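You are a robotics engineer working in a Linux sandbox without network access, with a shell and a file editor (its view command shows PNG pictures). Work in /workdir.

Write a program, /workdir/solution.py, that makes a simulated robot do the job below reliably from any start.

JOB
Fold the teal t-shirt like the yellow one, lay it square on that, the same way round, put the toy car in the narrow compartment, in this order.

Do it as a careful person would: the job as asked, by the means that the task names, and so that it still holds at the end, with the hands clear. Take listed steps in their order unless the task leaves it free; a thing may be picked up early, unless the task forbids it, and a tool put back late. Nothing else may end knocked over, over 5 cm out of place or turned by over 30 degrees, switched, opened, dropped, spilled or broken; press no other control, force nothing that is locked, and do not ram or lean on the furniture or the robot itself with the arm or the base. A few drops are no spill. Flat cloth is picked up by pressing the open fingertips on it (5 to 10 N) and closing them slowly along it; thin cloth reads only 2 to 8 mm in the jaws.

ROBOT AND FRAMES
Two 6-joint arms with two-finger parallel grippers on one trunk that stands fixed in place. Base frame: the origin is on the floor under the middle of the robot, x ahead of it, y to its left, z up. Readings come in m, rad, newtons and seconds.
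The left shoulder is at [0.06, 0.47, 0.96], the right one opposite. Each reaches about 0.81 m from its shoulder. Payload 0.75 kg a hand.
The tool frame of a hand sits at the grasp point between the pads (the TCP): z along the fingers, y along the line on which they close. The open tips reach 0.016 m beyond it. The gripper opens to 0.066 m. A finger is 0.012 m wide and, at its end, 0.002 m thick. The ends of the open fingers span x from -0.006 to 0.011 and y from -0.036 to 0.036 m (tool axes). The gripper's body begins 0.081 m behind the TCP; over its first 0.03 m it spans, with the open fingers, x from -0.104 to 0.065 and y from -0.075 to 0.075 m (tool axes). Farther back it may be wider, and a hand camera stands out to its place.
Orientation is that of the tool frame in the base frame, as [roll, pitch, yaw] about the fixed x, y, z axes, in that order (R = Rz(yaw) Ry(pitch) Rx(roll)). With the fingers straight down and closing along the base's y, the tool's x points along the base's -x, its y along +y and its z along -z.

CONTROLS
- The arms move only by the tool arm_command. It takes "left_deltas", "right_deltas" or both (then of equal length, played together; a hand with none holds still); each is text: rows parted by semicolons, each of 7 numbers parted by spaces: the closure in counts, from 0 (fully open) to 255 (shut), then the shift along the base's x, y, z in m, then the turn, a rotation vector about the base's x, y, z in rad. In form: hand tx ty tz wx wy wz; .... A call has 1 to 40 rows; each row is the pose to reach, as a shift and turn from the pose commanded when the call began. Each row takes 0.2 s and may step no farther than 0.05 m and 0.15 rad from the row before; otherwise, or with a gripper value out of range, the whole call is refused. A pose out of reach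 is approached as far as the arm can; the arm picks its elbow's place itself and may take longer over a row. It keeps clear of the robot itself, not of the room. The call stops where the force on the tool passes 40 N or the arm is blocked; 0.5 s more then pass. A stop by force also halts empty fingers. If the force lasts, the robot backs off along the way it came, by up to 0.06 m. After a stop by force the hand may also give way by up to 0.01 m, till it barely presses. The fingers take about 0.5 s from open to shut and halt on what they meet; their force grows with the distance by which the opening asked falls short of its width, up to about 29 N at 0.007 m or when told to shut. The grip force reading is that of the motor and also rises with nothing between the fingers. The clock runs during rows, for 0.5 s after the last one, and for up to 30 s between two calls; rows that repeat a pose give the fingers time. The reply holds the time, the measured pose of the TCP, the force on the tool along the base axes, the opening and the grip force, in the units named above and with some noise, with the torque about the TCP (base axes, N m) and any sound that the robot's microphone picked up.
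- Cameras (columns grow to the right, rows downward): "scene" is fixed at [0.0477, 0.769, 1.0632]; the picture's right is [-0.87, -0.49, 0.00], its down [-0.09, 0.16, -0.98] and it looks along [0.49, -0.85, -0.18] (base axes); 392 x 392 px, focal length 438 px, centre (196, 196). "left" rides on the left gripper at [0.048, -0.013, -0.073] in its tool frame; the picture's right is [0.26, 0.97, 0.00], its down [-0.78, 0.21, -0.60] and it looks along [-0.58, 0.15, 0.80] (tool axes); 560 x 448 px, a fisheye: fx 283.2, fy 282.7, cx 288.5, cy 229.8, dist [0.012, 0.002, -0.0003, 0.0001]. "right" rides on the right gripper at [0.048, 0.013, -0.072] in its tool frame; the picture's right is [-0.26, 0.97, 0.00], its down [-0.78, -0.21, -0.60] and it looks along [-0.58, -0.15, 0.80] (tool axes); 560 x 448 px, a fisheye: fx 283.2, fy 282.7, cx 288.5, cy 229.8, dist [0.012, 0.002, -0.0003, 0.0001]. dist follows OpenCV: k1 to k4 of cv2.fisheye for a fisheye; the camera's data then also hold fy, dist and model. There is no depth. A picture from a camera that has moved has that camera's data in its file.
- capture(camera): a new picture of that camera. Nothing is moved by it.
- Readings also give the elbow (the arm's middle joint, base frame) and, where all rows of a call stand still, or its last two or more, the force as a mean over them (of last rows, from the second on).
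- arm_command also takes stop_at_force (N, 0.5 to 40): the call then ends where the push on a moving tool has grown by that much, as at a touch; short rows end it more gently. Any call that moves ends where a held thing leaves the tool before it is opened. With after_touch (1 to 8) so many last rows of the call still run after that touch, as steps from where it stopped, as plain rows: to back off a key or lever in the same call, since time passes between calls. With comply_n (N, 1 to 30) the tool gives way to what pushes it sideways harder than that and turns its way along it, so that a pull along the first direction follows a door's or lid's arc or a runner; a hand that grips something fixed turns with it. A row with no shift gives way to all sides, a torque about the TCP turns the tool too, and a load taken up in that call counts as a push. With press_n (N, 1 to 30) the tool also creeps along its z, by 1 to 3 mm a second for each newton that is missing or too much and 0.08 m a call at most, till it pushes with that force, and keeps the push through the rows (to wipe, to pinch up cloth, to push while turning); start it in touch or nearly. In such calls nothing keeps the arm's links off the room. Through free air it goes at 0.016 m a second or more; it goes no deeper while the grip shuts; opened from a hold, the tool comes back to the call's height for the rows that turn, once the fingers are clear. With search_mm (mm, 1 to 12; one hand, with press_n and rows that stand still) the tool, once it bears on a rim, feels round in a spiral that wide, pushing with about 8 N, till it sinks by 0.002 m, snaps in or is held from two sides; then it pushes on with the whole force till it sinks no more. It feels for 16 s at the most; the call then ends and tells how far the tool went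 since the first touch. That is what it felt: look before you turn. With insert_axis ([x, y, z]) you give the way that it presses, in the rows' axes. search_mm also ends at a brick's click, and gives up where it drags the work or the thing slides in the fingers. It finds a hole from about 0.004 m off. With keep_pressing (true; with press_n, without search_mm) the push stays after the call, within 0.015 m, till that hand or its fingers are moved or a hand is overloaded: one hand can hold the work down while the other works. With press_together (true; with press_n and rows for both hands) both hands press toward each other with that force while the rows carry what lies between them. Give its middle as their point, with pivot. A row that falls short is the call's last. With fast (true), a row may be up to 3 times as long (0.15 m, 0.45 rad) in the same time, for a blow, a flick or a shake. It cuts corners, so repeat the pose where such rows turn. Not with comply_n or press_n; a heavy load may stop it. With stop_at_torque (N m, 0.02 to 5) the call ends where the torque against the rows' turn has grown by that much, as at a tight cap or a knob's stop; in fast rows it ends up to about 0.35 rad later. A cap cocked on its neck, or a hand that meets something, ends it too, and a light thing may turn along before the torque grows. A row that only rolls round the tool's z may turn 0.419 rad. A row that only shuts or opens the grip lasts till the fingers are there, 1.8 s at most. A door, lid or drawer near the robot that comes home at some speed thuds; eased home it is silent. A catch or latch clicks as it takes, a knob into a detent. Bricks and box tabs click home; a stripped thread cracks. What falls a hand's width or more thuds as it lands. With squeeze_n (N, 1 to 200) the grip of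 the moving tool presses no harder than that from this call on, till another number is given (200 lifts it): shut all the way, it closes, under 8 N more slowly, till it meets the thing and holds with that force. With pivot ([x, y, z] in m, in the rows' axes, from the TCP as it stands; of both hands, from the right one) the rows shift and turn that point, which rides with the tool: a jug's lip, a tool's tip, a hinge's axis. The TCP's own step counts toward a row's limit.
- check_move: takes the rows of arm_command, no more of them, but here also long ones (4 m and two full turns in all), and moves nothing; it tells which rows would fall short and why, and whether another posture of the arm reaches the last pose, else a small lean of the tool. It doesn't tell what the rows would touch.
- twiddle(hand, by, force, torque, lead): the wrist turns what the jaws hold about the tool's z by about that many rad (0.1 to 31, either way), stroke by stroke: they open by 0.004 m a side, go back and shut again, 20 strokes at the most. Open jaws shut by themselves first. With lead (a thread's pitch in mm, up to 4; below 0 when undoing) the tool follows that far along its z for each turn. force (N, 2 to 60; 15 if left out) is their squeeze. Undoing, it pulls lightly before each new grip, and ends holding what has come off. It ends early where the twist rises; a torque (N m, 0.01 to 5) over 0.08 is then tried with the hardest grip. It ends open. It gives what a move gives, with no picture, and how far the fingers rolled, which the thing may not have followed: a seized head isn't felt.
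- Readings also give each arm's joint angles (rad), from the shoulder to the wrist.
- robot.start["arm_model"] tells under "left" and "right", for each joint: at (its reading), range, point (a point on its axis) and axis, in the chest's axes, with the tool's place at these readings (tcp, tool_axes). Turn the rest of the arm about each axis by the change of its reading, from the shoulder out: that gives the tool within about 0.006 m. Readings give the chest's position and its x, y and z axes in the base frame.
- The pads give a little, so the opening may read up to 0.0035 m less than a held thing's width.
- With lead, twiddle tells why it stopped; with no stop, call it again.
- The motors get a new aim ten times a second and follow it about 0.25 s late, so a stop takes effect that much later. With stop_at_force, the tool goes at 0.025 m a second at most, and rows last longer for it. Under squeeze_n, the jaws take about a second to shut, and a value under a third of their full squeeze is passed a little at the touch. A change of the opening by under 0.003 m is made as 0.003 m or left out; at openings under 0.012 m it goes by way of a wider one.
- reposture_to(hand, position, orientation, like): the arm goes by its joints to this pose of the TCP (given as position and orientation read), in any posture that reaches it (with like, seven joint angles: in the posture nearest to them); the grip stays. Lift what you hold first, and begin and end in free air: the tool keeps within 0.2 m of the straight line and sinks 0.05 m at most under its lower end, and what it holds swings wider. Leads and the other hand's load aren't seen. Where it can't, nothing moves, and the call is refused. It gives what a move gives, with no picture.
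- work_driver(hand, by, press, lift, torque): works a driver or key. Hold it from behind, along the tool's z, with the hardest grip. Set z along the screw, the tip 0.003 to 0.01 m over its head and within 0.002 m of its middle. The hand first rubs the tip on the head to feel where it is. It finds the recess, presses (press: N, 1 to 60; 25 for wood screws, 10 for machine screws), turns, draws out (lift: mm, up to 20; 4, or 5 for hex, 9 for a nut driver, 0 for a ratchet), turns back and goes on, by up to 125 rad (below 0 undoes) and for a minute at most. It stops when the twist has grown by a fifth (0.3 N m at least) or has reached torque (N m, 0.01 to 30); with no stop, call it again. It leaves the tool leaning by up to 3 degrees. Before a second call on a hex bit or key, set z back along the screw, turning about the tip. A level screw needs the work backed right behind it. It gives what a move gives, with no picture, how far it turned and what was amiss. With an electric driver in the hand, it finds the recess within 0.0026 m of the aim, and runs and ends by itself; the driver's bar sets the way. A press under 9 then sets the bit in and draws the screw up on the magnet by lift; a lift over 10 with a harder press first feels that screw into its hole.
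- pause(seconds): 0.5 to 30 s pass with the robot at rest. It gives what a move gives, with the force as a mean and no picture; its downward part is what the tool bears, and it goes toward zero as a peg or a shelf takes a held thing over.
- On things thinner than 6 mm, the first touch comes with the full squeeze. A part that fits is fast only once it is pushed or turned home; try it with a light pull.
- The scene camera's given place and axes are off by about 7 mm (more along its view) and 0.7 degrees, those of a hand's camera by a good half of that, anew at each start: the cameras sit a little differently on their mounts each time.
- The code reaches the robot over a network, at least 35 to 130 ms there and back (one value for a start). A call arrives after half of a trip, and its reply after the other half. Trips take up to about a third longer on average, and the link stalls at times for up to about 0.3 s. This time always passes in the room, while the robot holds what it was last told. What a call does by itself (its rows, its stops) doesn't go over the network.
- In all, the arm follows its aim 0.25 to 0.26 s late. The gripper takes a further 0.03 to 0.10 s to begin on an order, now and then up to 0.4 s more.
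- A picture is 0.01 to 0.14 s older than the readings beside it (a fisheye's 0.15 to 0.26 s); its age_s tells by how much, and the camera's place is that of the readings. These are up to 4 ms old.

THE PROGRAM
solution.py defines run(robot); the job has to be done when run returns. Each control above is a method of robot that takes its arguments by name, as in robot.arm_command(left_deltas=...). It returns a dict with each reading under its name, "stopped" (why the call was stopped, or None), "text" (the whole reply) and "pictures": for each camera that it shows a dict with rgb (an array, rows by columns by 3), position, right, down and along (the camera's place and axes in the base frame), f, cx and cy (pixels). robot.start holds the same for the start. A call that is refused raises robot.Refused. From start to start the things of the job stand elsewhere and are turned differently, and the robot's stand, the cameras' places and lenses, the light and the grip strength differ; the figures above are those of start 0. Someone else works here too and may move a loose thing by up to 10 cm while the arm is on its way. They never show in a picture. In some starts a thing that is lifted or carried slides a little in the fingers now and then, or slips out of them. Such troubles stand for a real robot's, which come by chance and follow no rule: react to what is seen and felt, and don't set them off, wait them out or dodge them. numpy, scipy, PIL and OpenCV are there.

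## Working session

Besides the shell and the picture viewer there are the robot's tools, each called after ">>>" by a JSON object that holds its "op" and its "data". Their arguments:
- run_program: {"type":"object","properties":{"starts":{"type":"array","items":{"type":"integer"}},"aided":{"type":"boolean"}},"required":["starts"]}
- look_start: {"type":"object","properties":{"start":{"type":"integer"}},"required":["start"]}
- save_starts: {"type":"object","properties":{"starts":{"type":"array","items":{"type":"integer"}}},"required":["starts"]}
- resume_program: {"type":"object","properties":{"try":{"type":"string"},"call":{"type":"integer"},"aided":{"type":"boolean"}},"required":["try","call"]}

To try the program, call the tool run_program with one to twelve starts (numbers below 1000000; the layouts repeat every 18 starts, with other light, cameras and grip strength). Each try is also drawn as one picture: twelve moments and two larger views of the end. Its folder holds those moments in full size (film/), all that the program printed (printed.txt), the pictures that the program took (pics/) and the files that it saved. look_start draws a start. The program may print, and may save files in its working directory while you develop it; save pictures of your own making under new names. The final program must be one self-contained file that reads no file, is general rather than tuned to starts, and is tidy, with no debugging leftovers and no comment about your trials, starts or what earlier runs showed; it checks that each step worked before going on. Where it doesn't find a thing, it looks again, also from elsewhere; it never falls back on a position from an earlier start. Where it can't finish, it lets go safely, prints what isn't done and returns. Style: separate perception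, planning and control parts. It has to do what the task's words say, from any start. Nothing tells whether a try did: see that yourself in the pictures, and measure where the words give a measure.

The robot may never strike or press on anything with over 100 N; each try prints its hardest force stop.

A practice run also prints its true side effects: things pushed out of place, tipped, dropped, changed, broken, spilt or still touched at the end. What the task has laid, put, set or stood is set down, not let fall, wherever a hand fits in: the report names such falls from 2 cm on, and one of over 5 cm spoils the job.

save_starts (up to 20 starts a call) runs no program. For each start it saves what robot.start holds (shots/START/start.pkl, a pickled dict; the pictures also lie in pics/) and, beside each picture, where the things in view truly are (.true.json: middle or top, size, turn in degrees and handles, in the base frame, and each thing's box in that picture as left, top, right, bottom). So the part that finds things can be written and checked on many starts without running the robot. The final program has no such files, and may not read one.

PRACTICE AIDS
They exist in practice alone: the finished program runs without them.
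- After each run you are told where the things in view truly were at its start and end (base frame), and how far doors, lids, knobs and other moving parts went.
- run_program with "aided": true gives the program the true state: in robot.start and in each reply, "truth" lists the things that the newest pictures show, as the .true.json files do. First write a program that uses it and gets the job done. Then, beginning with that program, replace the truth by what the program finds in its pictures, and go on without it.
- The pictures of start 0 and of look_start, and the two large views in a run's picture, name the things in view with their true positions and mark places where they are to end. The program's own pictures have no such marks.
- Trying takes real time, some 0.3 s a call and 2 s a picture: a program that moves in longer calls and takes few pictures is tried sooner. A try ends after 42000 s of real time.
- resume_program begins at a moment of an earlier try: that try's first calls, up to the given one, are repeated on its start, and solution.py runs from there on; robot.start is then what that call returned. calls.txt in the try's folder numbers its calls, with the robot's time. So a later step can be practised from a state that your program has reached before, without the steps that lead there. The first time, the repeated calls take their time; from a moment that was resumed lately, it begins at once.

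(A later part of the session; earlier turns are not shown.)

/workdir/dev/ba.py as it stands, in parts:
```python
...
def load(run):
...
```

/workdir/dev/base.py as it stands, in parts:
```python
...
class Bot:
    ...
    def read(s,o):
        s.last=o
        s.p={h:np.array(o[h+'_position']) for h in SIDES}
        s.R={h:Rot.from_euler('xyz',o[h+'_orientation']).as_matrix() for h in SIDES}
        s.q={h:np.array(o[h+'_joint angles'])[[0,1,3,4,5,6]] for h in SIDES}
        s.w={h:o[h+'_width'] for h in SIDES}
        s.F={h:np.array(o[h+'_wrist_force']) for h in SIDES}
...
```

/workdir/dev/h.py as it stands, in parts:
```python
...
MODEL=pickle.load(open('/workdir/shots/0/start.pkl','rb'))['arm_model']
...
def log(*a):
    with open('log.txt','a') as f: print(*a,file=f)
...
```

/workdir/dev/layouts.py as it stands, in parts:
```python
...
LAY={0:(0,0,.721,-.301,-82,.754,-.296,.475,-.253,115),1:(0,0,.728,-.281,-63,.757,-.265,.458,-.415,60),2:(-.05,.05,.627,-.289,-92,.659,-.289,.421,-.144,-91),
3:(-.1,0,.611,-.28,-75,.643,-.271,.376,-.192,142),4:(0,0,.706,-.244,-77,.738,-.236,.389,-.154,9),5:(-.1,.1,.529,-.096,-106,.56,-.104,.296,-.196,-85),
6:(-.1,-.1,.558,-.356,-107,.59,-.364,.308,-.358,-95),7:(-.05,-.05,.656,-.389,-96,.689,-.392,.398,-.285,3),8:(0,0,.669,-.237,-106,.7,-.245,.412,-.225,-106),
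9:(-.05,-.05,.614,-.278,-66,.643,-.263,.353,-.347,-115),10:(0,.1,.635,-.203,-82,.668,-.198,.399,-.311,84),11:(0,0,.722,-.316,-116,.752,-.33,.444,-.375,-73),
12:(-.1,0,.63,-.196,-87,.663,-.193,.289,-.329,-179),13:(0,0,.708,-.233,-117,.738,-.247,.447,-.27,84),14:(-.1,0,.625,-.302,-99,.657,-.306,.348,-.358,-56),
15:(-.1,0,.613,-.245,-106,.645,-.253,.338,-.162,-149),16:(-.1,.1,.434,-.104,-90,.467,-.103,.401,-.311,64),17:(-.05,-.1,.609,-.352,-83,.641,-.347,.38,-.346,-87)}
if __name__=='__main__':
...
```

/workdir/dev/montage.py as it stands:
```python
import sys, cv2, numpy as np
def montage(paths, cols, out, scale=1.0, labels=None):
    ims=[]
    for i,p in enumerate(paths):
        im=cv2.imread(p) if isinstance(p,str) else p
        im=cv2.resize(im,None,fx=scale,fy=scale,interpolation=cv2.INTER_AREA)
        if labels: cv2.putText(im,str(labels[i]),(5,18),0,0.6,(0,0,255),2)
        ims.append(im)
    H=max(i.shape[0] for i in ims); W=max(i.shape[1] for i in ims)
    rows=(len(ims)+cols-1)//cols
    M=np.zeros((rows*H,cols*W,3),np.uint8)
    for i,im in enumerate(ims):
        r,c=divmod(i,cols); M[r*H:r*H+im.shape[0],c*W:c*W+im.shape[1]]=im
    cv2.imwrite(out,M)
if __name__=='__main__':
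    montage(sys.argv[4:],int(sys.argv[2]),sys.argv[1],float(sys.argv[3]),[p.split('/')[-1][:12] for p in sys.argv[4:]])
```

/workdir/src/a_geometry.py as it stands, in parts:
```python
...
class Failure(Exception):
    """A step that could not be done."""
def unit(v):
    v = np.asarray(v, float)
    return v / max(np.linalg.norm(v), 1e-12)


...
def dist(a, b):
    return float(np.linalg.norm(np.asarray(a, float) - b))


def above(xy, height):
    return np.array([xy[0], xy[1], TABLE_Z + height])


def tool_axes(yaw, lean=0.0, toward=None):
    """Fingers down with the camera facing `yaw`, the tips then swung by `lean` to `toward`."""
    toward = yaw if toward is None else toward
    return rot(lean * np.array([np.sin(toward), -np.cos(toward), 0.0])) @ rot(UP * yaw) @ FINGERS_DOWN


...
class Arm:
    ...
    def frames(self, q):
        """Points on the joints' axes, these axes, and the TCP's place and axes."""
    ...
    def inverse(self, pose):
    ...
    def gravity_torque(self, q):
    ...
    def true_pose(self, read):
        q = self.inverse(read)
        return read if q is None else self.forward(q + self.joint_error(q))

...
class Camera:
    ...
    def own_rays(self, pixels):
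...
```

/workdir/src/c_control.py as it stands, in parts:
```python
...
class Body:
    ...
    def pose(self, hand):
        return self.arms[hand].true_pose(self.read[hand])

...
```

View /workdir/dev/t.png

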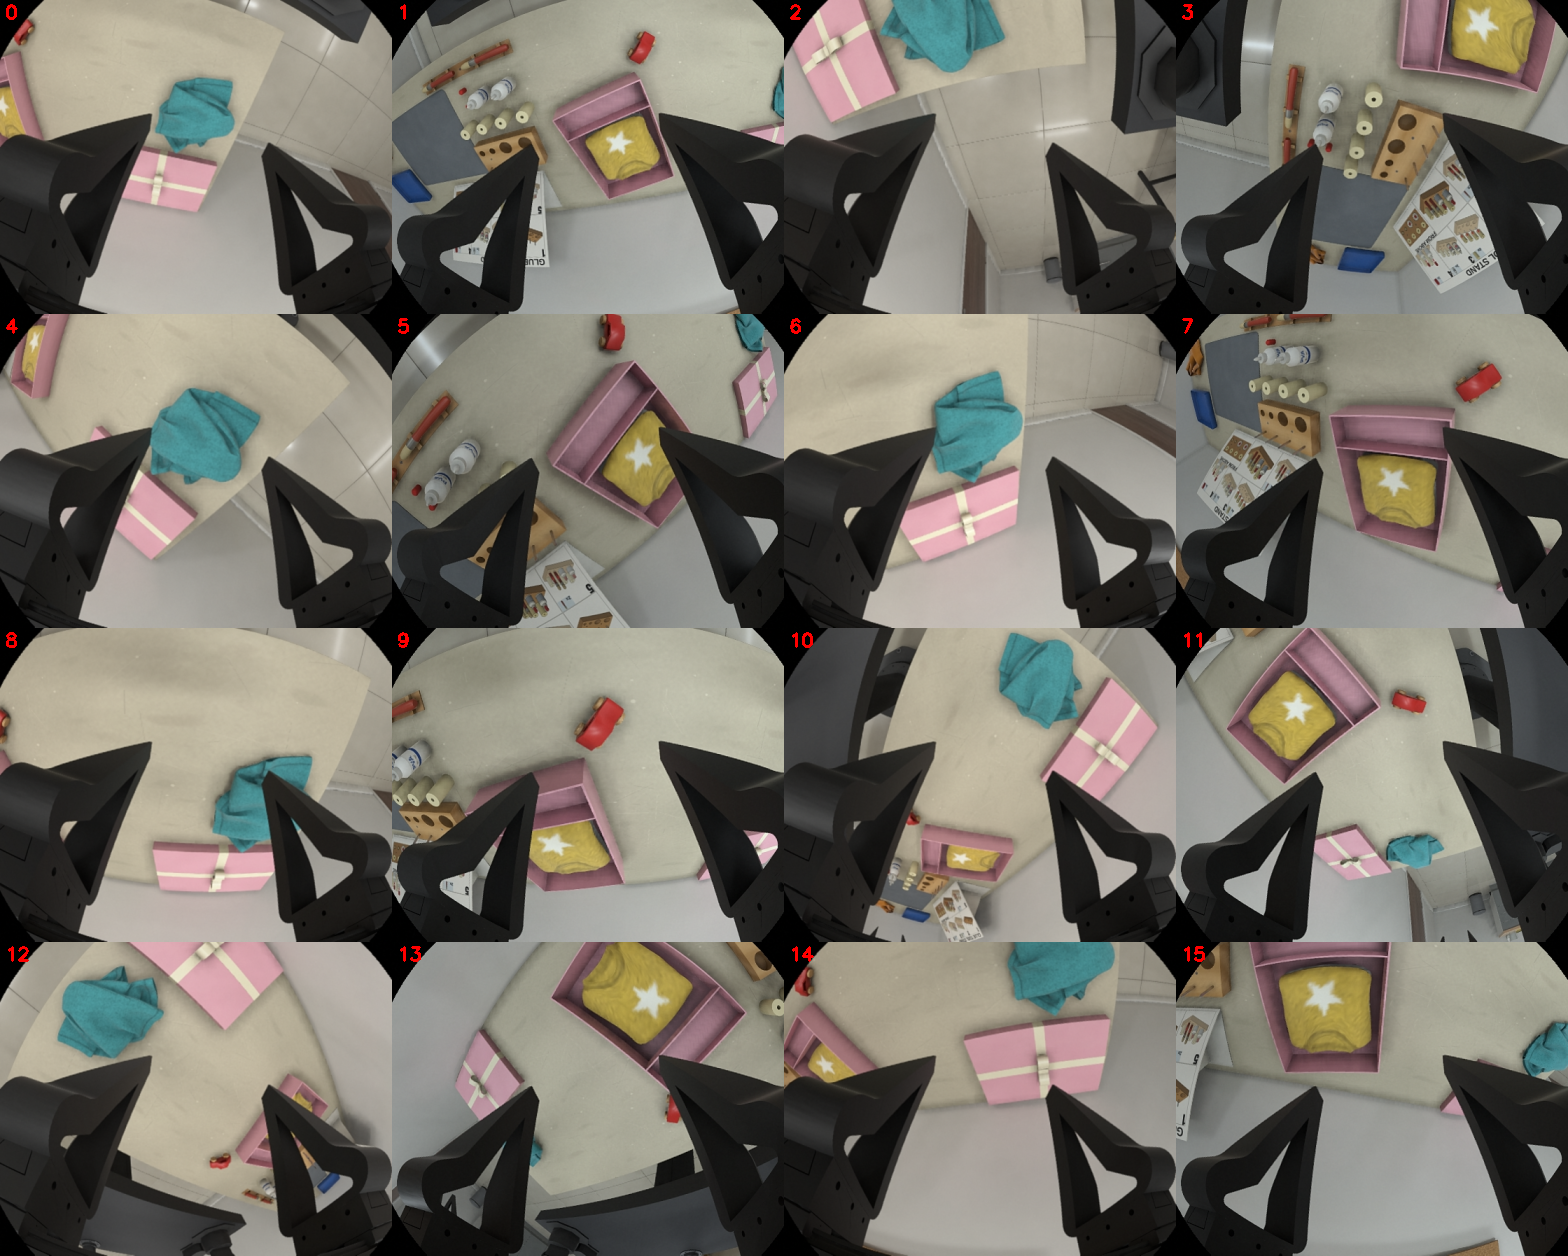

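```bash
cd /workdir; cat > src/b1_calibration.py <<'E'
# =====================================================================================
# Perception: pictures and calibration
# =====================================================================================

Table = namedtuple("Table", "near far left")


class View(Camera):
    """A picture of a hand's camera, placed where the arm's errors say that it truly was."""

    def __init__(self, picture, arm, read):
        super().__init__(picture)
        self.arm, self.read_p, self.read_R = arm, self.p, self.R
        q = arm.inverse(read)
        self.joints, self.load = arm.frames(q)[:2], arm.gravity_torque(q)
        self.place()
        smooth = cv2.GaussianBlur(self.rgb.astype(np.float32), (0, 0), 0.8) + 4
        bright = smooth.mean(2) > 0.6 * np.percentile(smooth.mean(2), 85)
        tint = np.log(smooth / smooth.mean(2, keepdims=True))
        plain = bright & (np.linalg.norm(tint - np.median(tint[bright], 0), axis=2) < 0.12)
        self.colour = smooth / np.median(smooth[plain if plain.any() else bright], 0)
        dark = (self.colour.max(2) < 0.3).astype(np.uint8)
        self.hidden = cv2.dilate(cv2.morphologyEx(dark, cv2.MORPH_OPEN, disc(2)), disc(4)) > 0

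    def place(self):
        errors, R, t = self.arm.errors, np.eye(3), np.zeros(3)
        for point, axis, angle in zip(*self.joints, errors[:6] + errors[6:12] * self.load):
            turn = rot(axis * angle)
            t, R = R @ (point - turn @ point) + t, R @ turn
        self.p = R @ (self.read_p + self.read_R @ errors[15:]) + t
        self.R = R @ self.read_R @ rot(errors[12:15])


def disc(radius):
    return cv2.getStructuringElement(cv2.MORPH_ELLIPSE, (2 * radius + 1,) * 2)


def sample(image, pixels):
    """The image's values at these (column, row) places; zero outside of it."""
    pixels = np.asarray(pixels, np.float32) - 0.5
    flat = pixels.ndim == 2
    values = cv2.remap(image.astype(np.float32), pixels[None] if flat else pixels, None, cv2.INTER_LINEAR)
    return values[0] if flat else values


def edge_points(view):
    """The picture's edges to a fraction of a pixel, strongest first, and the way across each."""
    shade = np.log(cv2.GaussianBlur(view.colour, (0, 0), 0.9) + 0.05)
    dx, dy = (cv2.Sobel(shade, cv2.CV_32F, *order) / 8 for order in ((1, 0), (0, 1)))
    channel = np.argmax(dx * dx + dy * dy, 2)[..., None]
    dx, dy = (np.take_along_axis(g, channel, 2)[..., 0] for g in (dx, dy))
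    strength = np.hypot(dx, dy)
    edges = cv2.Canny((dx * 1e4).astype(np.int16), (dy * 1e4).astype(np.int16), 70, 130, L2gradient=True)
    edges[view.hidden] = edges[:4] = edges[-4:] = edges[:, :4] = edges[:, -4:] = 0
    rows, columns = np.nonzero(edges)
    peak = strength[rows, columns]
    across = np.c_[dx[rows, columns], dy[rows, columns]] / peak[:, None]
    pixels = np.c_[columns, rows] + 0.5
    before, after = sample(strength, pixels - across), sample(strength, pixels + across)
    pixels += across * np.clip((before - after) / (2 * (before - 2 * peak + after) - 1e-9), -0.7, 0.7)[:, None]
    order = np.argsort(-peak)
    return pixels[order], across[order]


def straight_edges(view):
    """Eight rays along each long straight edge of the room, in the camera's axes."""
    pixels, across = edge_points(view)
    tint = sample(view.colour, pixels)
    plain = np.abs(np.log(tint[:, 0] / tint[:, 1])) < 0.13
    pixels, across = pixels[plain], across[plain]
    rays = view.own_rays(pixels)
    normals = np.cross(rays, view.own_rays(pixels + across[:, ::-1] * [-1, 1]))
    normals /= np.linalg.norm(normals, axis=1, keepdims=True)
    free, lines = np.ones(len(rays), bool), []
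    for seed in range(len(rays)):
        if not free[seed]:
            continue
        members = np.nonzero(free & (normals @ normals[seed] > 0.985) & (rays @ rays[seed] > np.cos(0.08))
                             & (np.abs(rays @ normals[seed]) < 0.007))[0]
        for _ in range(6):
            if len(members) < 12:
                break
            plane = np.linalg.svd(rays[members], full_matrices=False)[2][2]
            plane *= np.sign(plane @ normals[seed])
            members = np.nonzero(free & (normals @ plane > 0.97) & (np.abs(rays @ plane) < 0.003))[0]
            run = rays[members] @ np.cross(plane, rays[seed])
            members, run = members[np.argsort(run)], np.sort(run)
            piece = np.cumsum(np.diff(run, prepend=run[:1]) > 0.04)
            members = members[piece == piece[np.argmin(np.abs(run))]] if len(members) else members
        free[members] = free[seed] = False
        if len(members) >= 45:
            lines.append(np.array([unit(rays[part].mean(0)) for part in np.array_split(members, 8)]))
    return lines


def shared_features(views):
    """For each pair of views, the rays to the features that both show."""
    sift, found = cv2.SIFT_create(contrastThreshold=0.006, edgeThreshold=7), []
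    for view in views:
        clear = cv2.erode((~view.hidden).astype(np.uint8), disc(3))
        points, codes = sift.detectAndCompute(cv2.cvtColor(view.rgb, cv2.COLOR_RGB2GRAY), clear)
        if len(points) > 5:
            rays = view.own_rays(np.array([p.pt for p in points]) + 0.25)
            found.append((view, rays, np.sqrt(codes / codes.sum(1, keepdims=True))))
    pairs = []
    for (a, rays_a, codes_a), (b, rays_b, codes_b) in itertools.combinations(found, 2):
        likeness = codes_a @ codes_b.T
        best, unlike = likeness.argmax(1), np.sqrt(np.maximum(1 - np.sort(likeness, 1)[:, -2:], 0))
        good = (unlike[:, 1] < 0.78 * unlike[:, 0]) & (likeness.argmax(0)[best] == np.arange(len(best)))
        good &= np.abs(ray_gaps(a, rays_a, b, rays_b[best])) < 0.1
        if good.sum() >= 6 and dist(a.p, b.p) > 0.04:
            pairs.append((a, rays_a[good], b, rays_b[best[good]]))
    return pairs


def ray_gaps(a, rays_a, b, rays_b):
    """The angles by which rays of two views miss each other."""
    base, rays_a, rays_b = unit(b.p - a.p), rays_a @ a.R.T, rays_b @ b.R.T
    side_a, side_b = np.cross(base, rays_a), np.cross(base, rays_b)
    return (side_a * rays_b).sum(1) / np.sqrt((side_a ** 2 + side_b ** 2).sum(1) + 1e-9)


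def line_misfit(view, rays, axis, point=None):
    """The angles between an edge's rays and a line along that axis (through that point)."""
    rays = rays @ view.R.T
    return rays @ unit(np.cross(rays.mean(0) if point is None else point - view.p, np.eye(3)[axis]))


def table_edge(lines, axis, low, high, tolerance):
    """The place across `axis` where most edges agree at the table's height, and these edges."""
    seen = []
    for view, rays in lines:
        ways = rays @ view.R.T
        if ways[:, 2].max() < -0.2:
            places = view.p + ways * ((TABLE_Z - view.p[2]) / ways[:, 2])[:, None]
            place, length = places[:, 1 - axis].mean(), np.ptp(places[:, axis])
            if low < place < high and length > 0.08 and np.ptp(places[:, 1 - axis]) < 6 * tolerance * length:
                seen.append((place, dist(ways[0], ways[-1]), view, rays))
    if not seen:
        return None, []
    places, weights = np.array([s[:2] for s in seen]).T
    middle = places[np.argmax(np.exp(-((places[:, None] - places) / tolerance) ** 2) @ weights)]
    return middle, [s[2:] for s in seen if abs(s[0] - middle) < 1.5 * tolerance]


ERROR_SPREAD = np.r_[0.02, 0.02, 0.02, 0.05, 0.05, 0.08, 1e-4, 0.003, 0.003, 0.02, 0.02, 1e-4,
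                     [0.007] * 3, [0.004] * 3]
EDGE_RANGES = ((1, 0.1, 0.5), (1, 0.7, 1.2), (0, 0.25, 0.75))     # the table's near, far and left edges


def calibrate(views, arms):
    """Find the arms' errors from the room's square edges and from features; gives the table."""
    lines = [(view, rays) for view in views for rays in straight_edges(view)]
    pairs = shared_features(views)

    def apply(x):
        for arm, errors in zip(arms, x[:36].reshape(2, 18)):
            arm.errors = errors * ERROR_SPREAD
        for view in views:
            view.place()

    x = np.zeros(39)
    for scale, tolerance in ((0.02, 0.0), (0.006, 0.02), (0.003, 0.012), (0.0015, 0.006)):
        edges = [table_edge(lines, *limits, tolerance) for limits in EDGE_RANGES]
        x[36:] = [100 * (place or 0) for place, _ in edges]
        square = []
        for view, rays in lines:
            misfits = [np.abs(line_misfit(view, rays, axis)).max() for axis in range(3)]
            if min(misfits) < 4 * scale * dist(rays[0], rays[-1]):
                square.append((view, rays, int(np.argmin(misfits))))

        def residuals(x):
            apply(x)
            angles = [0.5 * ray_gaps(*pair) for pair in pairs] + [line_misfit(*line) for line in square]
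            for (axis, _, _), (_, members), place in zip(EDGE_RANGES, edges, x[36:] / 100):
                angles += [line_misfit(view, rays, axis, np.array([place, place, TABLE_Z])) for view, rays in members]
            angles = np.concatenate(angles) / scale
            return np.r_[np.sign(angles) * np.sqrt(np.log1p(angles ** 2)), x[:36]]

        x = least_squares(residuals, x, max_nfev=10).x
        apply(x)
    DEBUG.update(locals())
    if not all(members for _, members in edges):
        raise Failure("the table's edges are not seen")
    return Table(*x[36:] / 100)
E
cat > dev/t_cal.py <<'E'
from h import *
from layouts import LAY
DEBUG={}
import h; h.DEBUG=DEBUG
def survey(s):
    L=pickle.load(open(glob.glob(f'/workdir/runs/01[34]_start{s}/log.pkl')[0],'rb'))
    arms={h:Arm(MODEL[h],np.array([0,0,0.96])) for h in HANDS}
    return L,arms,[View(r['pic'],arms[r['side']],Pose(*r['read'][r['side']])) for r in L]
if __name__=='__main__':
  os.makedirs('/workdir/cal',exist_ok=True)
  for s in (map(int,sys.argv[1].split(',')) if len(sys.argv)>1 else range(18)):
    L,arms,V=survey(s); t=time.time(); T=calibrate(V,[arms[h] for h in HANDS]); D=DEBUG
    e=np.concatenate([ray_gaps(*p) for p in D['pairs']])
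    print(s,f'{time.time()-t:.1f}s',((np.array(T)-[LAY[s][0],LAY[s][0],LAY[s][1]])*1000).round(1),[len(m) for _,m in D['edges']],'sq',len(D['square']),'/',len(D['lines']),'pts',len(e),round(np.median(np.abs(e))*283,2),*[np.degrees(arms[h].errors[:6]).round(1) for h in HANDS])
    pickle.dump(({h:arms[h].errors for h in HANDS},tuple(T)),open(f'/workdir/cal/{s}.pkl','wb'))
E
cd dev; python3 t_cal.py
```

```text
0 21.6s [331.6 999.7 470.9] [22, 16, 12] sq 207 / 407 pts 2339 0.44 [ 0.7  0.3  0.  -2.4  0.8  1.6] [-0.   0.   0.7 -0.1  0.8  4.6]
1 21.3s [333.5 753.1 466.1] [26, 9, 12] sq 189 / 399 pts 3803 0.29 [-2.2 -0.2  0.   6.7  0.7 -0.4] [-0.1 -0.7 -0.2  0.2 -0.8 -3.1]
2 20.9s [334.1 998.4 469.6] [27, 14, 13] sq 194 / 404 pts 3981 0.25 [ 0.1  1.1 -1.  -0.6  1.8  2.3] [ 1.1  0.9 -1.7 -3.3  1.6 -4.3]
3 18.6s [337.7 999.1 470.1] [14, 12, 13] sq 173 / 382 pts 3709 0.23 [ 0.7  1.7 -1.  -2.1  1.4  3.2] [ 0.2 -0.2  0.7 -0.8 -1.4 -2.3]
4 20.1s [ 335.4 1000.5  468.8] [24, 15, 11] sq 222 / 444 pts 2881 0.25 [ 0.1  0.8 -1.5 -0.2  0.4  3.9] [-0.4  0.3 -0.9  1.   0.4 -0.7]
5 19.6s [336.3 999.2 470.6] [12, 20, 9] sq 134 / 405 pts 2357 0.53 [ 0.6  0.4 -0.6 -2.3 -0.9 -1.9] [ 0.1  0.2  0.6 -0.1  0.2 -4. ]
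6 19.6s [329.1 999.4 470. ] [15, 14, 16] sq 162 / 357 pts 2591 0.39 [ 0.6 -0.6 -0.4 -1.7  0.8  0.3] [-0.6  0.8 -1.4  1.9  3.6 -2.3]
7 20.0s [330.2 995.5 467.1] [27, 14, 14] sq 184 / 372 pts 2958 0.29 [-1.6  0.1 -0.3  5.   1.5 -2. ] [ 0.6 -0.1  0.3 -2.1  0.6  1.9]
8 21.1s [335.9 989.2 470.1] [24, 11, 12] sq 194 / 387 pts 2694 0.35 [ 0.4 -0.3  0.7 -1.5 -1.3 -0.6] [ 0.2  0.  -0.6 -0.5 -0.1  0.5]
9 21.0s [ 337.7 1004.4  467.8] [21, 11, 16] sq 168 / 369 pts 2903 0.33 [-0.5  0.2  0.8  1.5 -1.3  1.4] [-0.5 -0.4  0.4  1.3 -1.7 -1.5]
10 19.4s [ 335.8 1006.4  471.3] [25, 8, 10] sq 209 / 412 pts 3166 0.31 [ 0.6 -0.   0.7 -2.2 -0.6  2. ] [ 0.3 -0.3 -0.  -1.1 -0.7  2.1]
11 21.6s [ 387.8 1059.6  425.4] [27, 9, 16] sq 224 / 457 pts 2586 0.42 [ 1.8  0.4  0.5 -6.7 -0.5  0.5] [-0.9 -0.5 -0.   3.6 -1.8  2.2]
12 18.4s [328.3 992.5 471.2] [15, 19, 14] sq 145 / 412 pts 3059 0.31 [ 0.4 -0.5  1.9 -1.6  0.5  2.2] [ 1.1 -0.4  2.  -3.6  0.9 -0.7]
13 18.8s [ 330.5 1002.5  473. ] [23, 13, 11] sq 191 / 399 pts 2436 0.41 [ 1.1 -0.3  1.2 -3.9  0.4  0.8] [ 0.4 -0.1  0.7 -1.7  1.4 -2.4]
14 17.6s [ 326.7 1000.4  470.9] [12, 10, 15] sq 142 / 370 pts 3048 0.42 [ 0.2  0.9  0.7 -1.3  3.   0.2] [ 0.7 -2.  -0.5 -1.6 -1.9 -0.5]
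15 17.4s [337.  990.  468.3] [15, 14, 15] sq 149 / 379 pts 2586 0.35 [ 0.1  0.4 -0.8 -0.2  0.5  4.2] [-0.4  1.1  0.3  0.9 -0.6 -1. ]
16 18.3s [330.2 992.1 466.6] [14, 14, 11] sq 155 / 346 pts 3607 0.3 [-0.9 -0.5 -0.4  3.6  0.7  2.8] [-0.1  0.7 -0.6 -0.2  2.6  2.2]
17 21.5s [ 337.  1003.   418.3] [22, 13, 17] sq 204 / 392 pts 2655 0.38 [-0.9  0.2  0.3  2.7 -0.6  1.3] [ 0.9  0.7 -0.7 -3.3  0.2  1.4]
```

```bash
cd /workdir/dev; cat > t_col.py <<'E'
from t_cal import *
def calsurvey(s):
    L,arms,V=survey(s); X,T=pickle.load(open(f'/workdir/cal/{s}.pkl','rb'))
    for h in HANDS: arms[h].errors=X[h]
    for v in V: v.place()
    return L,arms,V,Table(*T)
def truths(L):
    return {t['name']:t for r in L for t in r['truth']}
if __name__=='__main__':
    im=np.full((800,800,3),255,np.uint8); H=np.zeros((800,800)); C=np.zeros((800,800,3))
    for s in range(18):
        L,arms,V,T=calsurvey(s)
        for v in V[::1]:
            c=v.colour[~v.hidden][::7]; a=np.log(c[:,0]/c[:,1]); b=np.log(c[:,2]/c[:,1])
            u=np.clip((400+a*200).astype(int),0,799); w=np.clip((400-b*200).astype(int),0,799)
            np.add.at(H,(w,u),1); np.add.at(C,(w,u),c/c.max(1,keepdims=True))
        if s<3: print({k:(t.get('centre') or t.get('top'),t.get('size'),t.get('yaw')) for k,t in truths(L).items()})
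        a=arms
        print(s,*[((a[h].true_pose(P).tip-P.tip)*1000).round(0) for h,sg in zip(HANDS,(1,-1)) for P in (Pose(np.array([0.45,0.25*sg,0.75]),tool_axes(0)),Pose(np.array([0.45,0.05*sg,0.75]),tool_axes(-1.5*sg)),Pose(np.array([0.7,0.25*sg,0.8]),tool_axes(0,0.7)))])
    k=np.clip(np.log1p(H)/5,0,1)[...,None]; im=(k*C/np.maximum(H,1)[...,None]*255)[...,::-1].astype(np.uint8).copy()
    for g in np.arange(-2,2,0.5):
        im[int(400-g*200)%800,::5]=128; im[::5,int(400+g*200)]=128; cv2.putText(im,str(g),(int(400+g*200),790),0,0.4,(255,255,255)); cv2.putText(im,str(g),(0,int(400-g*200)),0,0.4,(255,255,255))
    cv2.imwrite('t.png',im)
E
python3 t_col.py
```

```text
{'teal t-shirt': ([0.573, 0.34, 0.762], None, None), 'toy car': ([0.475, -0.253, 0.759], [0.074, 0.041, 0.038], 115.0), 'narrow compartment': ([0.601, -0.318, 0.77], [0.21, 0.062], -82.0), 'small glue bottle': ([0.485, -0.52, 0.793], [0.038, 0.038, 0.107], -90.0), 'spare roller sleeve': ([0.563, -0.558, 0.77], [0.032, 0.032, 0.06], 90.0), 'round paste brush': ([0.396, -0.554, 0.757], [0.018, 0.018, 0.142], 0.0), 'red nozzle cap': ([0.5, -0.66, 0.751], [0.015, 0.015, 0.023], 90.0), 'pink gift box': ([0.721, -0.301, 0.774], [0.216, 0.312, 0.068], -82.0), 'folded yellow t-shirt': ([0.754, -0.296, 0.774], [0.18, 0.199, 0.02], -82.0), 'folded white t-shirt': ([0.754, -0.293, 0.754], [0.18, 0.199, 0.02], -82.0)}
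0 [-3.  3. -2.] [-1.  4. -2.] [-2. -3. -2.] [-5. -3. -3.] [-3. -4. -4.] [-3. -3. -6.]
{'teal t-shirt': ([0.519, 0.275, 0.762], None, None), 'toy car': ([0.458, -0.415, 0.759], [0.074, 0.041, 0.038], 60.0), 'narrow compartment': ([0.62, -0.337, 0.77], [0.21, 0.062], -63.0), 'small glue bottle': ([0.485, -0.52, 0.793], [0.038, 0.038, 0.107], -90.0), 'spare roller sleeve': ([0.563, -0.495, 0.77], [0.032, 0.032, 0.06], 90.0), 'round paste brush': ([0.396, -0.554, 0.757], [0.018, 0.018, 0.142], 0.0), 'red nozzle cap': ([0.455, -0.66, 0.751], [0.015, 0.015, 0.023], 90.0), 'pink gift box': ([0.728, -0.281, 0.774], [0.216, 0.312, 0.068], -63.0), 'folded yellow t-shirt': ([0.757, -0.265, 0.774], [0.18, 0.199, 0.02], -63.0), 'folded white t-shirt': ([0.756, -0.266, 0.754], [0.18, 0.199, 0.02], -63.0)}
1 [-0. -2.  3.] [-1. -2.  5.] [ 2. 15. -2.] [1. 1. 3.] [1. 1. 2.] [-0.  1.  3.]
{'teal t-shirt': ([0.472, 0.385, 0.762], None, None), 'toy car': ([0.421, -0.144, 0.759], [0.074, 0.041, 0.038], -91.0), 'narrow compartment': ([0.505, -0.285, 0.77], [0.21, 0.062], -92.0), 'small glue bottle': ([0.435, -0.542, 0.793], [0.038, 0.038, 0.107], -70.0), 'spare roller sleeve': ([0.513, -0.508, 0.77], [0.032, 0.032, 0.06], 90.0), 'round paste brush': ([0.346, -0.504, 0.757], [0.018, 0.018, 0.142], 0.0), 'pink gift box': ([0.627, -0.289, 0.774], [0.216, 0.312, 0.068], -92.0), 'red nozzle cap': ([0.45, -0.61, 0.751], [0.015, 0.015, 0.023], 90.0), 'folded yellow t-shirt': ([0.659, -0.289, 0.774], [0.18, 0.199, 0.02], -92.0), 'folded white t-shirt': ([0.66, -0.291, 0.754], [0.18, 0.199, 0.02], -92.0), 'pink lid': ([0.815, 0.34, 0.765], [0.226, 0.322, 0.051], 2.0)}
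2 [-1.  1. -1.] [-2.  3. -0.] [-0.  3. -2.] [ 1. -1.  0.] [-1. -3.  0.] [-1.  4.  1.]
3 [ 1. -0. -3.] [ 0.  1. -2.] [ 2. -3. -1.] [ 1.  0. -3.] [ 2.  1. -5.] [ 0.  4. -3.]
4 [ 2. -2.  1.] [ 0. -1.  1.] [ 1. -1.  1.] [1. 0. 1.] [ 0. -0.  1.] [ 1. -3.  0.]
5 [ 4. -0. -2.] [ 3. -0. -2.] [ 1. -6.  0.] [-1. -0.  1.] [0. 1. 2.] [1. 1. 4.]
6 [-3.  2. -1.] [-3.  4. -4.] [-4. -1. -6.] [-6. -2.  2.] [-7. -5.  4.] [ -4. -11.  -3.]
7 [-4.  1.  0.] [-5.  2.  1.] [-2. 15. -7.] [-4. -4. -1.] [-2. -5. -2.] [-4.  1. -3.]
8 [ 2. -0. -1.] [ 2. -1. -2.] [ 0. -6.  1.] [ 1.  1. -0.] [-0.  0. -1.] [-0.  2. -0.]
9 [ 2. -2. -2.] [ 2. -3. -2.] [ 3. -0. -1.] [3. 2. 1.] [3. 3. 1.] [2. 1. 2.]
10 [ 0.  1. -2.] [ 2.  0. -2.] [-0. -6.  1.] [3. 0. 1.] [2. 1. 1.] [1. 4. 3.]
11 [ 4.  3. -4.] [ 6.  2. -4.] [  2. -13.   2.] [3. 5. 2.] [1. 7. 2.] [ 2. -1.  1.]
12 [-7.  6. -4.] [-3.  6. -5.] [-3.  1. -6.] [-7. -6. -5.] [-3. -7. -6.] [-4.  4. -5.]
13 [-4.  5. -2.] [-1.  5. -3.] [-3. -6. -0.] [-6. -5. -1.] [-3. -6. -2.] [-3. -2. -2.]
14 [-9.  8. -4.] [-5. 10. -4.] [-4.  7. -7.] [2. 2. 5.] [0. 2. 3.] [-3.  9.  4.]
15 [ 0. -0. -0.] [-1.  0. -0.] [-1.  1. -1.] [-0. -1. -7.] [ 0. -1. -7.] [-0. -2. -8.]
16 [-4. -1.  3.] [-5.  0.  2.] [-4.  8. -3.] [-6. -5. -1.] [-5. -7. -0.] [-4. -8. -4.]
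17 [ 3. -2.  1.] [ 2. -3.  3.] [3. 4. 3.] [ 3. -1. -2.] [ 3. -1. -3.] [2. 6. 0.]
```

View /workdir/dev/t.png

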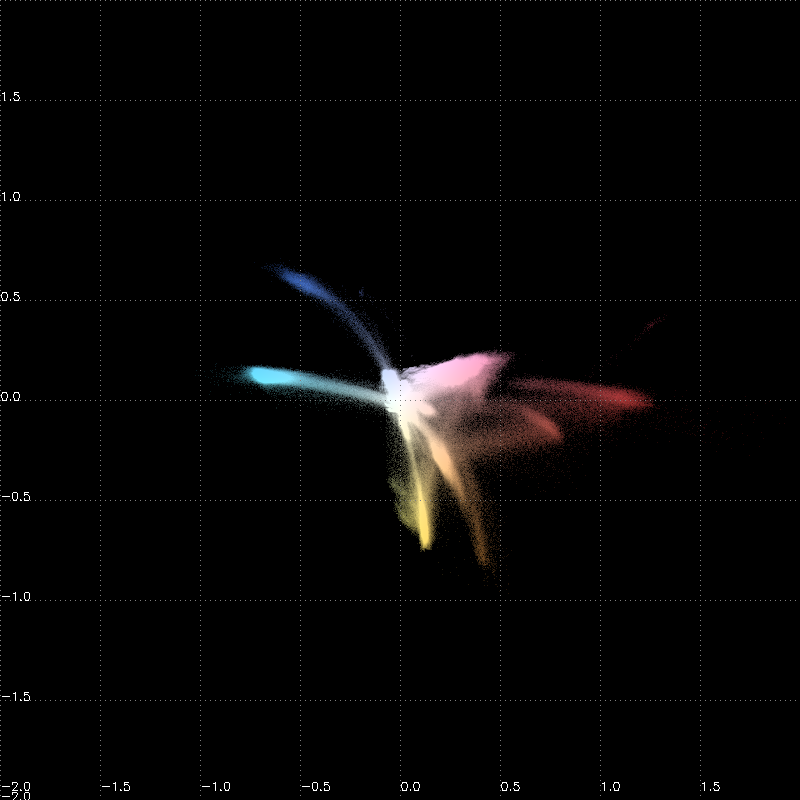

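```bash
cd /workdir/dev; cat > t_x.py <<'E'
from t_col import *
for s in range(18):
    L=pickle.load(open(glob.glob(f'/workdir/runs/01[34]_start{s}/log.pkl')[0],'rb')); T=truths(L)
    g=lambda n:(T[n]['centre'][:2],T[n].get('yaw')) if n in T else None
    print(s,LAY[s][:2],g('round paste brush'),g('pink lid'),g('teal t-shirt'))
E
python3 t_x.py
python3 - <<'E'
import re
p='/workdir/src/b1_calibration.py'; s=open(p).read()
old=s[s.index('def calibrate'):]
new='''def calibrate(views, arms):
    """Find the arms' errors from the room's square edges and from features; gives the table."""
    lines = DEBUG.get('lines') or [(view, rays) for view in views for rays in straight_edges(view)]
    pairs = DEBUG.get('pairs0') or shared_features(views); pairs0=pairs
    W=DEBUG['W']
    pairs=[(a,ra[k],b,rb[k]) for a,ra,b,rb in pairs for k in [np.linspace(0,len(ra)-1,min(len(ra),W['n'])).astype(int)]]
    working = [Pose(above(arm.shoulder * [1, 0.5, 1] + [0.38, 0, 0], 0.1), FINGERS_DOWN) for arm in arms]

    def apply(x):
        for arm, errors in zip(arms, x[:36].reshape(2, 18)):
            arm.errors = errors * ERROR_SPREAD
        for view in views:
            view.place()

    x = np.zeros(39)
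    for scale, tolerance in ((0.02, 0.0), (0.006, 0.02), (0.003, 0.012), (0.0015, 0.006)):
        edges = [table_edge(lines, *limits, tolerance) for limits in EDGE_RANGES]
        x[36:] = [100 * (place or 0) for place, _ in edges]
        square = []
        for view, rays in lines:
            misfits = [np.abs(line_misfit(view, rays, axis)).max() for axis in range(3)]
            if min(misfits) < 4 * scale * dist(rays[0], rays[-1]):
                square.append((view, rays, int(np.argmin(misfits))))

        def residuals(x):
            apply(x)
            rob=lambda a,w: w*np.sign(a)*np.sqrt(np.log1p((a/scale)**2))
            out = [rob(np.concatenate([ray_gaps(*pair) for pair in pairs]),W['p']), rob(np.concatenate([line_misfit(*line) for line in square]),W['s'])]
            for (axis, _, _), (_, members), place in zip(EDGE_RANGES, edges, x[36:] / 100):
                out += [rob(line_misfit(view, rays, axis, np.array([place, place, TABLE_Z])),W['e']) for view, rays in members]
            out += [(arm.true_pose(pose).tip - pose.tip) / W['t'] for arm, pose in zip(arms, working)]
            return np.concatenate(out+[x[:36]])

        x = least_squares(residuals, x, max_nfev=6).x
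        apply(x)
    DEBUG.update(locals())
    if not all(members for _, members in edges):
        raise Failure("the table's edges are not seen")
    return Table(*x[36:] / 100)
'''
open(p,'w').write(s.replace(old,new))
E
```

```text
0 (0, 0) ([0.396, -0.554], 0.0) None ([0.573, 0.34], None)
1 (0, 0) ([0.396, -0.554], 0.0) None ([0.519, 0.275], None)
2 (-0.05, 0.05) ([0.346, -0.504], 0.0) ([0.815, 0.34], 2.0) ([0.472, 0.385], None)
3 (-0.1, 0) ([0.296, -0.554], 0.0) ([0.765, 0.29], 2.0) ([0.517, 0.339], None)
4 (0, 0) ([0.396, -0.554], 0.0) None ([0.495, 0.339], None)
5 (-0.1, 0.1) ([0.296, -0.454], 0.0) ([0.765, 0.39], 2.0) ([0.473, 0.407], None)
6 (-0.1, -0.1) ([0.296, -0.654], 0.0) ([0.765, 0.19], 2.0) ([0.428, 0.164], None)
7 (-0.05, -0.05) ([0.346, -0.604], 0.0) ([0.815, 0.24], 2.0) ([0.474, 0.234], None)
8 (0, 0) ([0.396, -0.554], 0.0) None ([0.58, 0.32], None)
9 (-0.05, -0.05) ([0.346, -0.604], 0.0) ([0.815, 0.24], 2.0) ([0.551, 0.259], None)
10 (0, 0.1) ([0.396, -0.454], 0.0) None ([0.591, 0.444], None)
11 (0, 0) ([0.446, -0.604], 0.0) None ([0.569, 0.298], None)
12 (-0.1, 0) ([0.296, -0.554], 0.0) ([0.765, 0.29], 2.0) ([0.448, 0.273], None)
13 (0, 0) ([0.396, -0.554], 0.0) None ([0.523, 0.363], None)
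14 (-0.1, 0) ([0.296, -0.554], 0.0) ([0.765, 0.29], 2.0) ([0.465, 0.269], None)
15 (-0.1, 0) ([0.296, -0.554], 0.0) ([0.765, 0.29], 2.0) ([0.411, 0.293], None)
16 (-0.1, 0.1) ([0.296, -0.454], 0.0) ([0.765, 0.39], 2.0) ([0.464, 0.357], None)
17 (-0.05, -0.1) ([0.346, -0.704], 0.0) ([0.815, 0.14], 2.0) ([0.487, 0.161], None)
```

```bash
cd /workdir/dev; sed -i 's/11:(0,0,/11:(.05,-.05,/; s/17:(-.05,-.1,/17:(-.05,-.15,/' layouts.py; cat > t_w.py <<'E'
from t_cal import *
Ws=eval(sys.argv[2]); S=eval(sys.argv[1]); out=[[] for _ in Ws]
for s in S:
    L,arms,V=survey(s); DEBUG.clear()
    for k,W in enumerate(Ws):
        DEBUG['W']=W
        for a in arms.values(): a.errors=np.zeros(18)
        for v in V: v.place()
        t=time.time(); T=calibrate(V,[arms[h] for h in HANDS])
        tips=[((arms[h].true_pose(P).tip-P.tip)*1000) for h,sg in zip(HANDS,(1,-1)) for P in (Pose(np.array([0.45,0.25*sg,0.75]),tool_axes(0)),)]
        out[k].append(np.r_[(np.array(T)-[LAY[s][0],LAY[s][0],LAY[s][1]])*1000,tips[0],tips[1],time.time()-t])
pickle.dump(out,open(f'/tmp/w{S[0]}.pkl','wb'))
E
W="[dict(n=12,p=0.5,s=1,e=1,t=0.002),dict(n=12,p=0.3,s=0.3,e=0.5,t=0.002),dict(n=12,p=0.5,s=0.1,e=0.5,t=0.002),dict(n=30,p=0.5,s=0.3,e=0.5,t=0.002),dict(n=12,p=0.1,s=0.5,e=1,t=0.002),dict(n=12,p=0.5,s=0.3,e=0.5,t=0.02)]"
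(OMP_NUM_THREADS=1 python3 t_w.py "list(range(9))" "$W" & OMP_NUM_THREADS=1 python3 t_w.py "list(range(9,18))" "$W"; wait)
cat > t_w2.py <<'E'
import pickle,numpy as np
np.set_printoptions(suppress=True,linewidth=200,precision=1)
a,b=[pickle.load(open(f'/tmp/w{k}.pkl','rb')) for k in (0,9)]
for x,y in zip(a,b):
    x=np.array(x+y); print(x.mean(0),x.std(0),np.abs(x[:,:3]-x[:,:3].mean(0)).max(0))
E
python3 t_w2.py
```

```text
Still running in the background as job /tmp/bash_jobs.1000/ed900a8f18c1 (pid 4198).
```

```bash
cat /tmp/bash_jobs.1000/ed900a8f18c1/stdout /tmp/bash_jobs.1000/ed900a8f18c1/stderr
```

```text
[333.5 986.2 469.6  -0.9   1.2  -1.4  -0.9  -0.8   0.1  13.5] [ 3.2 57.1  2.2  2.8  2.4  1.8  2.7  2.2  1.9  0.9] [  8.4 234.4   4.8]
[333.5 986.9 469.2  -0.7   0.7  -1.   -0.9  -0.8  -0.6  10.5] [ 2.6 57.5  1.5  2.2  1.8  1.3  2.4  1.8  1.2  0.7] [  5.7 235.7   3.1]
[333.8 985.2 469.3  -0.5   0.7  -0.7  -0.9  -0.8  -0.5  10.6] [ 2.8 56.6  1.7  2.5  1.9  1.4  2.8  2.1  1.6  0.8] [  5.4 232.6   4.4]
[333.7 985.7 469.4  -0.6   0.6  -0.5  -0.9  -0.8  -0.6  10.6] [ 3.  56.7  1.7  2.7  2.1  1.5  3.   2.4  1.7  0.8] [  5.5 232.7   4.6]
[332.9 997.9 470.5  -0.6   2.4  -0.6  -1.3  -1.9  -1.1  10.4] [ 4.  11.5  4.7  2.1  2.7  3.7  1.9  2.4  2.2  0.7] [13.  22.2 11.7]
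[333.4 984.8 469.5  -0.8   1.   -1.1  -1.2  -1.   -0.3  10.6] [ 3.7 56.6  2.   3.6  2.6  2.   3.6  2.7  2.3  0.7] [  7.  232.4   5.3]
```

```bash
cd /workdir; python3 - <<'E'
p='/workdir/src/b1_calibration.py'; s=open(p).read()
s=s.replace('''        if good.sum() >= 6 and dist(a.p, b.p) > 0.04:
            pairs.append((a, rays_a[good], b, rays_b[best[good]]))''','''        if good.sum() >= 6 and dist(a.p, b.p) > 0.04:
            kept = spread(np.nonzero(good)[0], 12)
            pairs.append((a, rays_a[kept], b, rays_b[best[kept]]))''')
s=s.replace('''def sample(image''','''def spread(items, count):
    """At most `count` of the items, taken evenly."""
    return items[np.linspace(0, len(items) - 1, min(len(items), count)).astype(int)]


def sample(image''')
s=s.replace('(1, 0.7, 1.2)','(1, 0.82, 1.2)')
old=s[s.index('def calibrate'):]
new='''def softened(errors):
    """Residuals whose squares grow only slowly beyond one, so that outliers count for little."""
    return np.sign(errors) * np.sqrt(np.log1p(errors ** 2))


def calibrate(views, arms):
    """Find the arms' errors from the room's square edges and from features; gives the table."""
    lines = [(view, rays) for view in views for rays in straight_edges(view)]
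    pairs = shared_features(views)
    usual = [Pose(above((0.44, arm.shoulder[1] / 2), 0.1), FINGERS_DOWN) for arm in arms]

    def apply(x):
        for arm, errors in zip(arms, x[:36].reshape(2, 18)):
            arm.errors = errors * ERROR_SPREAD
        for view in views:
            view.place()

    def residuals(x, scale, square, edges):
        apply(x)
        angles = [ray_gaps(*pair) for pair in pairs] + [line_misfit(*line) for line in square]
        for (axis, _, _), (_, members), place in zip(EDGE_RANGES, edges, x[36:] / 100):
            angles += 3 * [line_misfit(*line, axis, above((place, place), 0)) for line in members]
        tips = [(arm.true_pose(pose).tip - pose.tip) / 0.0015 for arm, pose in zip(arms, usual)]
        return np.concatenate([0.3 * softened(np.concatenate(angles + [[]]) / scale), *tips, x[:36]])

    x = np.zeros(39)
    for scale, tolerance in ((0.02, 0.0), (0.006, 0.02), (0.003, 0.012), (0.0015, 0.006)):
        edges = [table_edge(lines, *limits, tolerance) for limits in EDGE_RANGES]
        x[36:] = [100 * place for place, _ in edges]
        square = [(view, rays, axis) for view, rays in lines for axis in range(3)
                  if np.abs(line_misfit(view, rays, axis)).max() < 4 * scale * dist(rays[0], rays[-1])]
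        x = least_squares(residuals, x, args=(scale, square, edges), max_nfev=6).x
        apply(x)
    if not all(members for _, members in edges):
        raise Failure("the table's edges are not seen")
    return Table(*x[36:] / 100)
'''
s=s.replace(old,new).replace("return None, []","return 0.0, []")
open(p,'w').write(s)
p='/workdir/dev/t_cal.py'; s=open(p).read()
s=s[:s.index("    e=np.conc")]+'''    print(s,f'{time.time()-t:.1f}s',((np.array(T)-[LAY[s][0],LAY[s][0],LAY[s][1]])*1000).round(1),*[np.degrees(arms[h].errors[:6]).round(1) for h in HANDS])
    pickle.dump(({h:arms[h].errors for h in HANDS},tuple(T)),open(f'/workdir/cal/{s}.pkl','wb'))
'''
open(p,'w').write(s)
E
cd dev; export OMP_NUM_THREADS=1; (python3 t_cal.py 0,1,2,3,4,5,6,7,8 > /tmp/a.txt & python3 t_cal.py 9,10,11,12,13,14,15,16,17 > /tmp/b.txt; wait); cat /tmp/a.txt /tmp/b.txt
```

```text
0 13.8s [ 333.4 1004.4  470.9] [ 0.7  0.9 -0.5 -2.5  0.9  1.6] [ 0.1  0.5 -0.3 -0.2  0.9  4.6]
1 13.0s [334.2 995.9 466.7] [-2.2 -0.1  0.   6.7  0.6 -0.5] [-0.1 -0.1  0.2  0.3 -0.8 -3.2]
2 13.3s [ 333.9 1000.6  469.6] [ 0.1  1.  -1.  -0.6  1.8  2.3] [ 1.1  0.9 -1.  -3.4  1.5 -4.3]
3 12.5s [336.8 999.  469.7] [ 0.7  1.  -0.8 -2.1  1.2  3.3] [ 0.3 -0.7  0.8 -0.8 -1.5 -2.2]
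4 14.0s [335.  999.8 468.9] [-0.   1.1 -0.7 -0.1  0.4  3.8] [-0.4  0.3 -0.2  1.   0.4 -0.8]
5 14.4s [336.1 999.2 469.6] [ 0.6 -0.3  0.4 -2.3 -1.1 -1.9] [ 0.3  0.4  0.  -0.4  0.2 -3.8]
6 13.3s [ 331.9 1001.6  468.9] [ 0.8 -0.2 -0.7 -1.3  0.8  0.7] [-0.6  1.9 -1.9  1.9  3.7 -2.4]
7 13.0s [331.4 996.7 467.2] [-1.8  0.8 -0.5  5.1  1.7 -2.1] [ 0.7  0.6 -0.4 -2.2  0.9  1.9]
8 14.5s [ 334.8 1008.2  469.4] [ 0.4 -0.5  0.7 -1.4 -1.5 -0.6] [ 0.2  0.2  0.1 -0.5 -0.2  0.5]
9 14.0s [334.4 995.1 467.9] [-0.5 -0.4  0.4  1.6 -1.2  1.3] [-0.5 -0.3  0.6  1.3 -1.7 -1.4]
10 13.5s [ 334.3 1019.8  469.4] [ 0.7 -0.1  0.3 -2.1 -0.5  2. ] [ 0.2 -0.1  0.4 -1.1 -0.6  2. ]
11 14.3s [ 332.  1004.3  471.6] [ 2.3  0.4  0.4 -6.6 -0.6  1.1] [-1.  -0.9  0.6  3.5 -1.5  2.1]
12 12.4s [330.4 996.8 469.7] [ 0.5  0.5  0.  -1.6  0.6  2.3] [ 1.3  0.2  0.  -3.8  1.2 -0.5]
13 14.1s [ 332.  1006.   471.3] [ 1.3  0.4 -0.  -4.   0.5  0.9] [ 0.5  0.6 -0.6 -1.7  1.8 -2.4]
14 12.3s [329.4 993.2 468.9] [ 0.3  1.9 -1.4 -1.3  3.3  0.3] [ 0.8 -0.3  0.9 -1.8 -1.9 -0.3]
15 12.4s [ 337.  1000.3  468.5] [ 0.1  0.4 -0.4 -0.1  0.3  4.1] [-0.4  0.3 -0.1  1.  -0.7 -1. ]
16 12.8s [333.3 997.9 468.1] [-1.1  0.6 -0.4  3.6  1.   2.6] [-0.1  1.7 -1.5 -0.2  2.7  2.2]
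17 14.7s [ 335.9 1000.9  469.1] [-1.   0.2  0.4  2.8 -0.7  1.2] [ 0.9  0.4 -0.6 -3.3  0.2  1.4]
```

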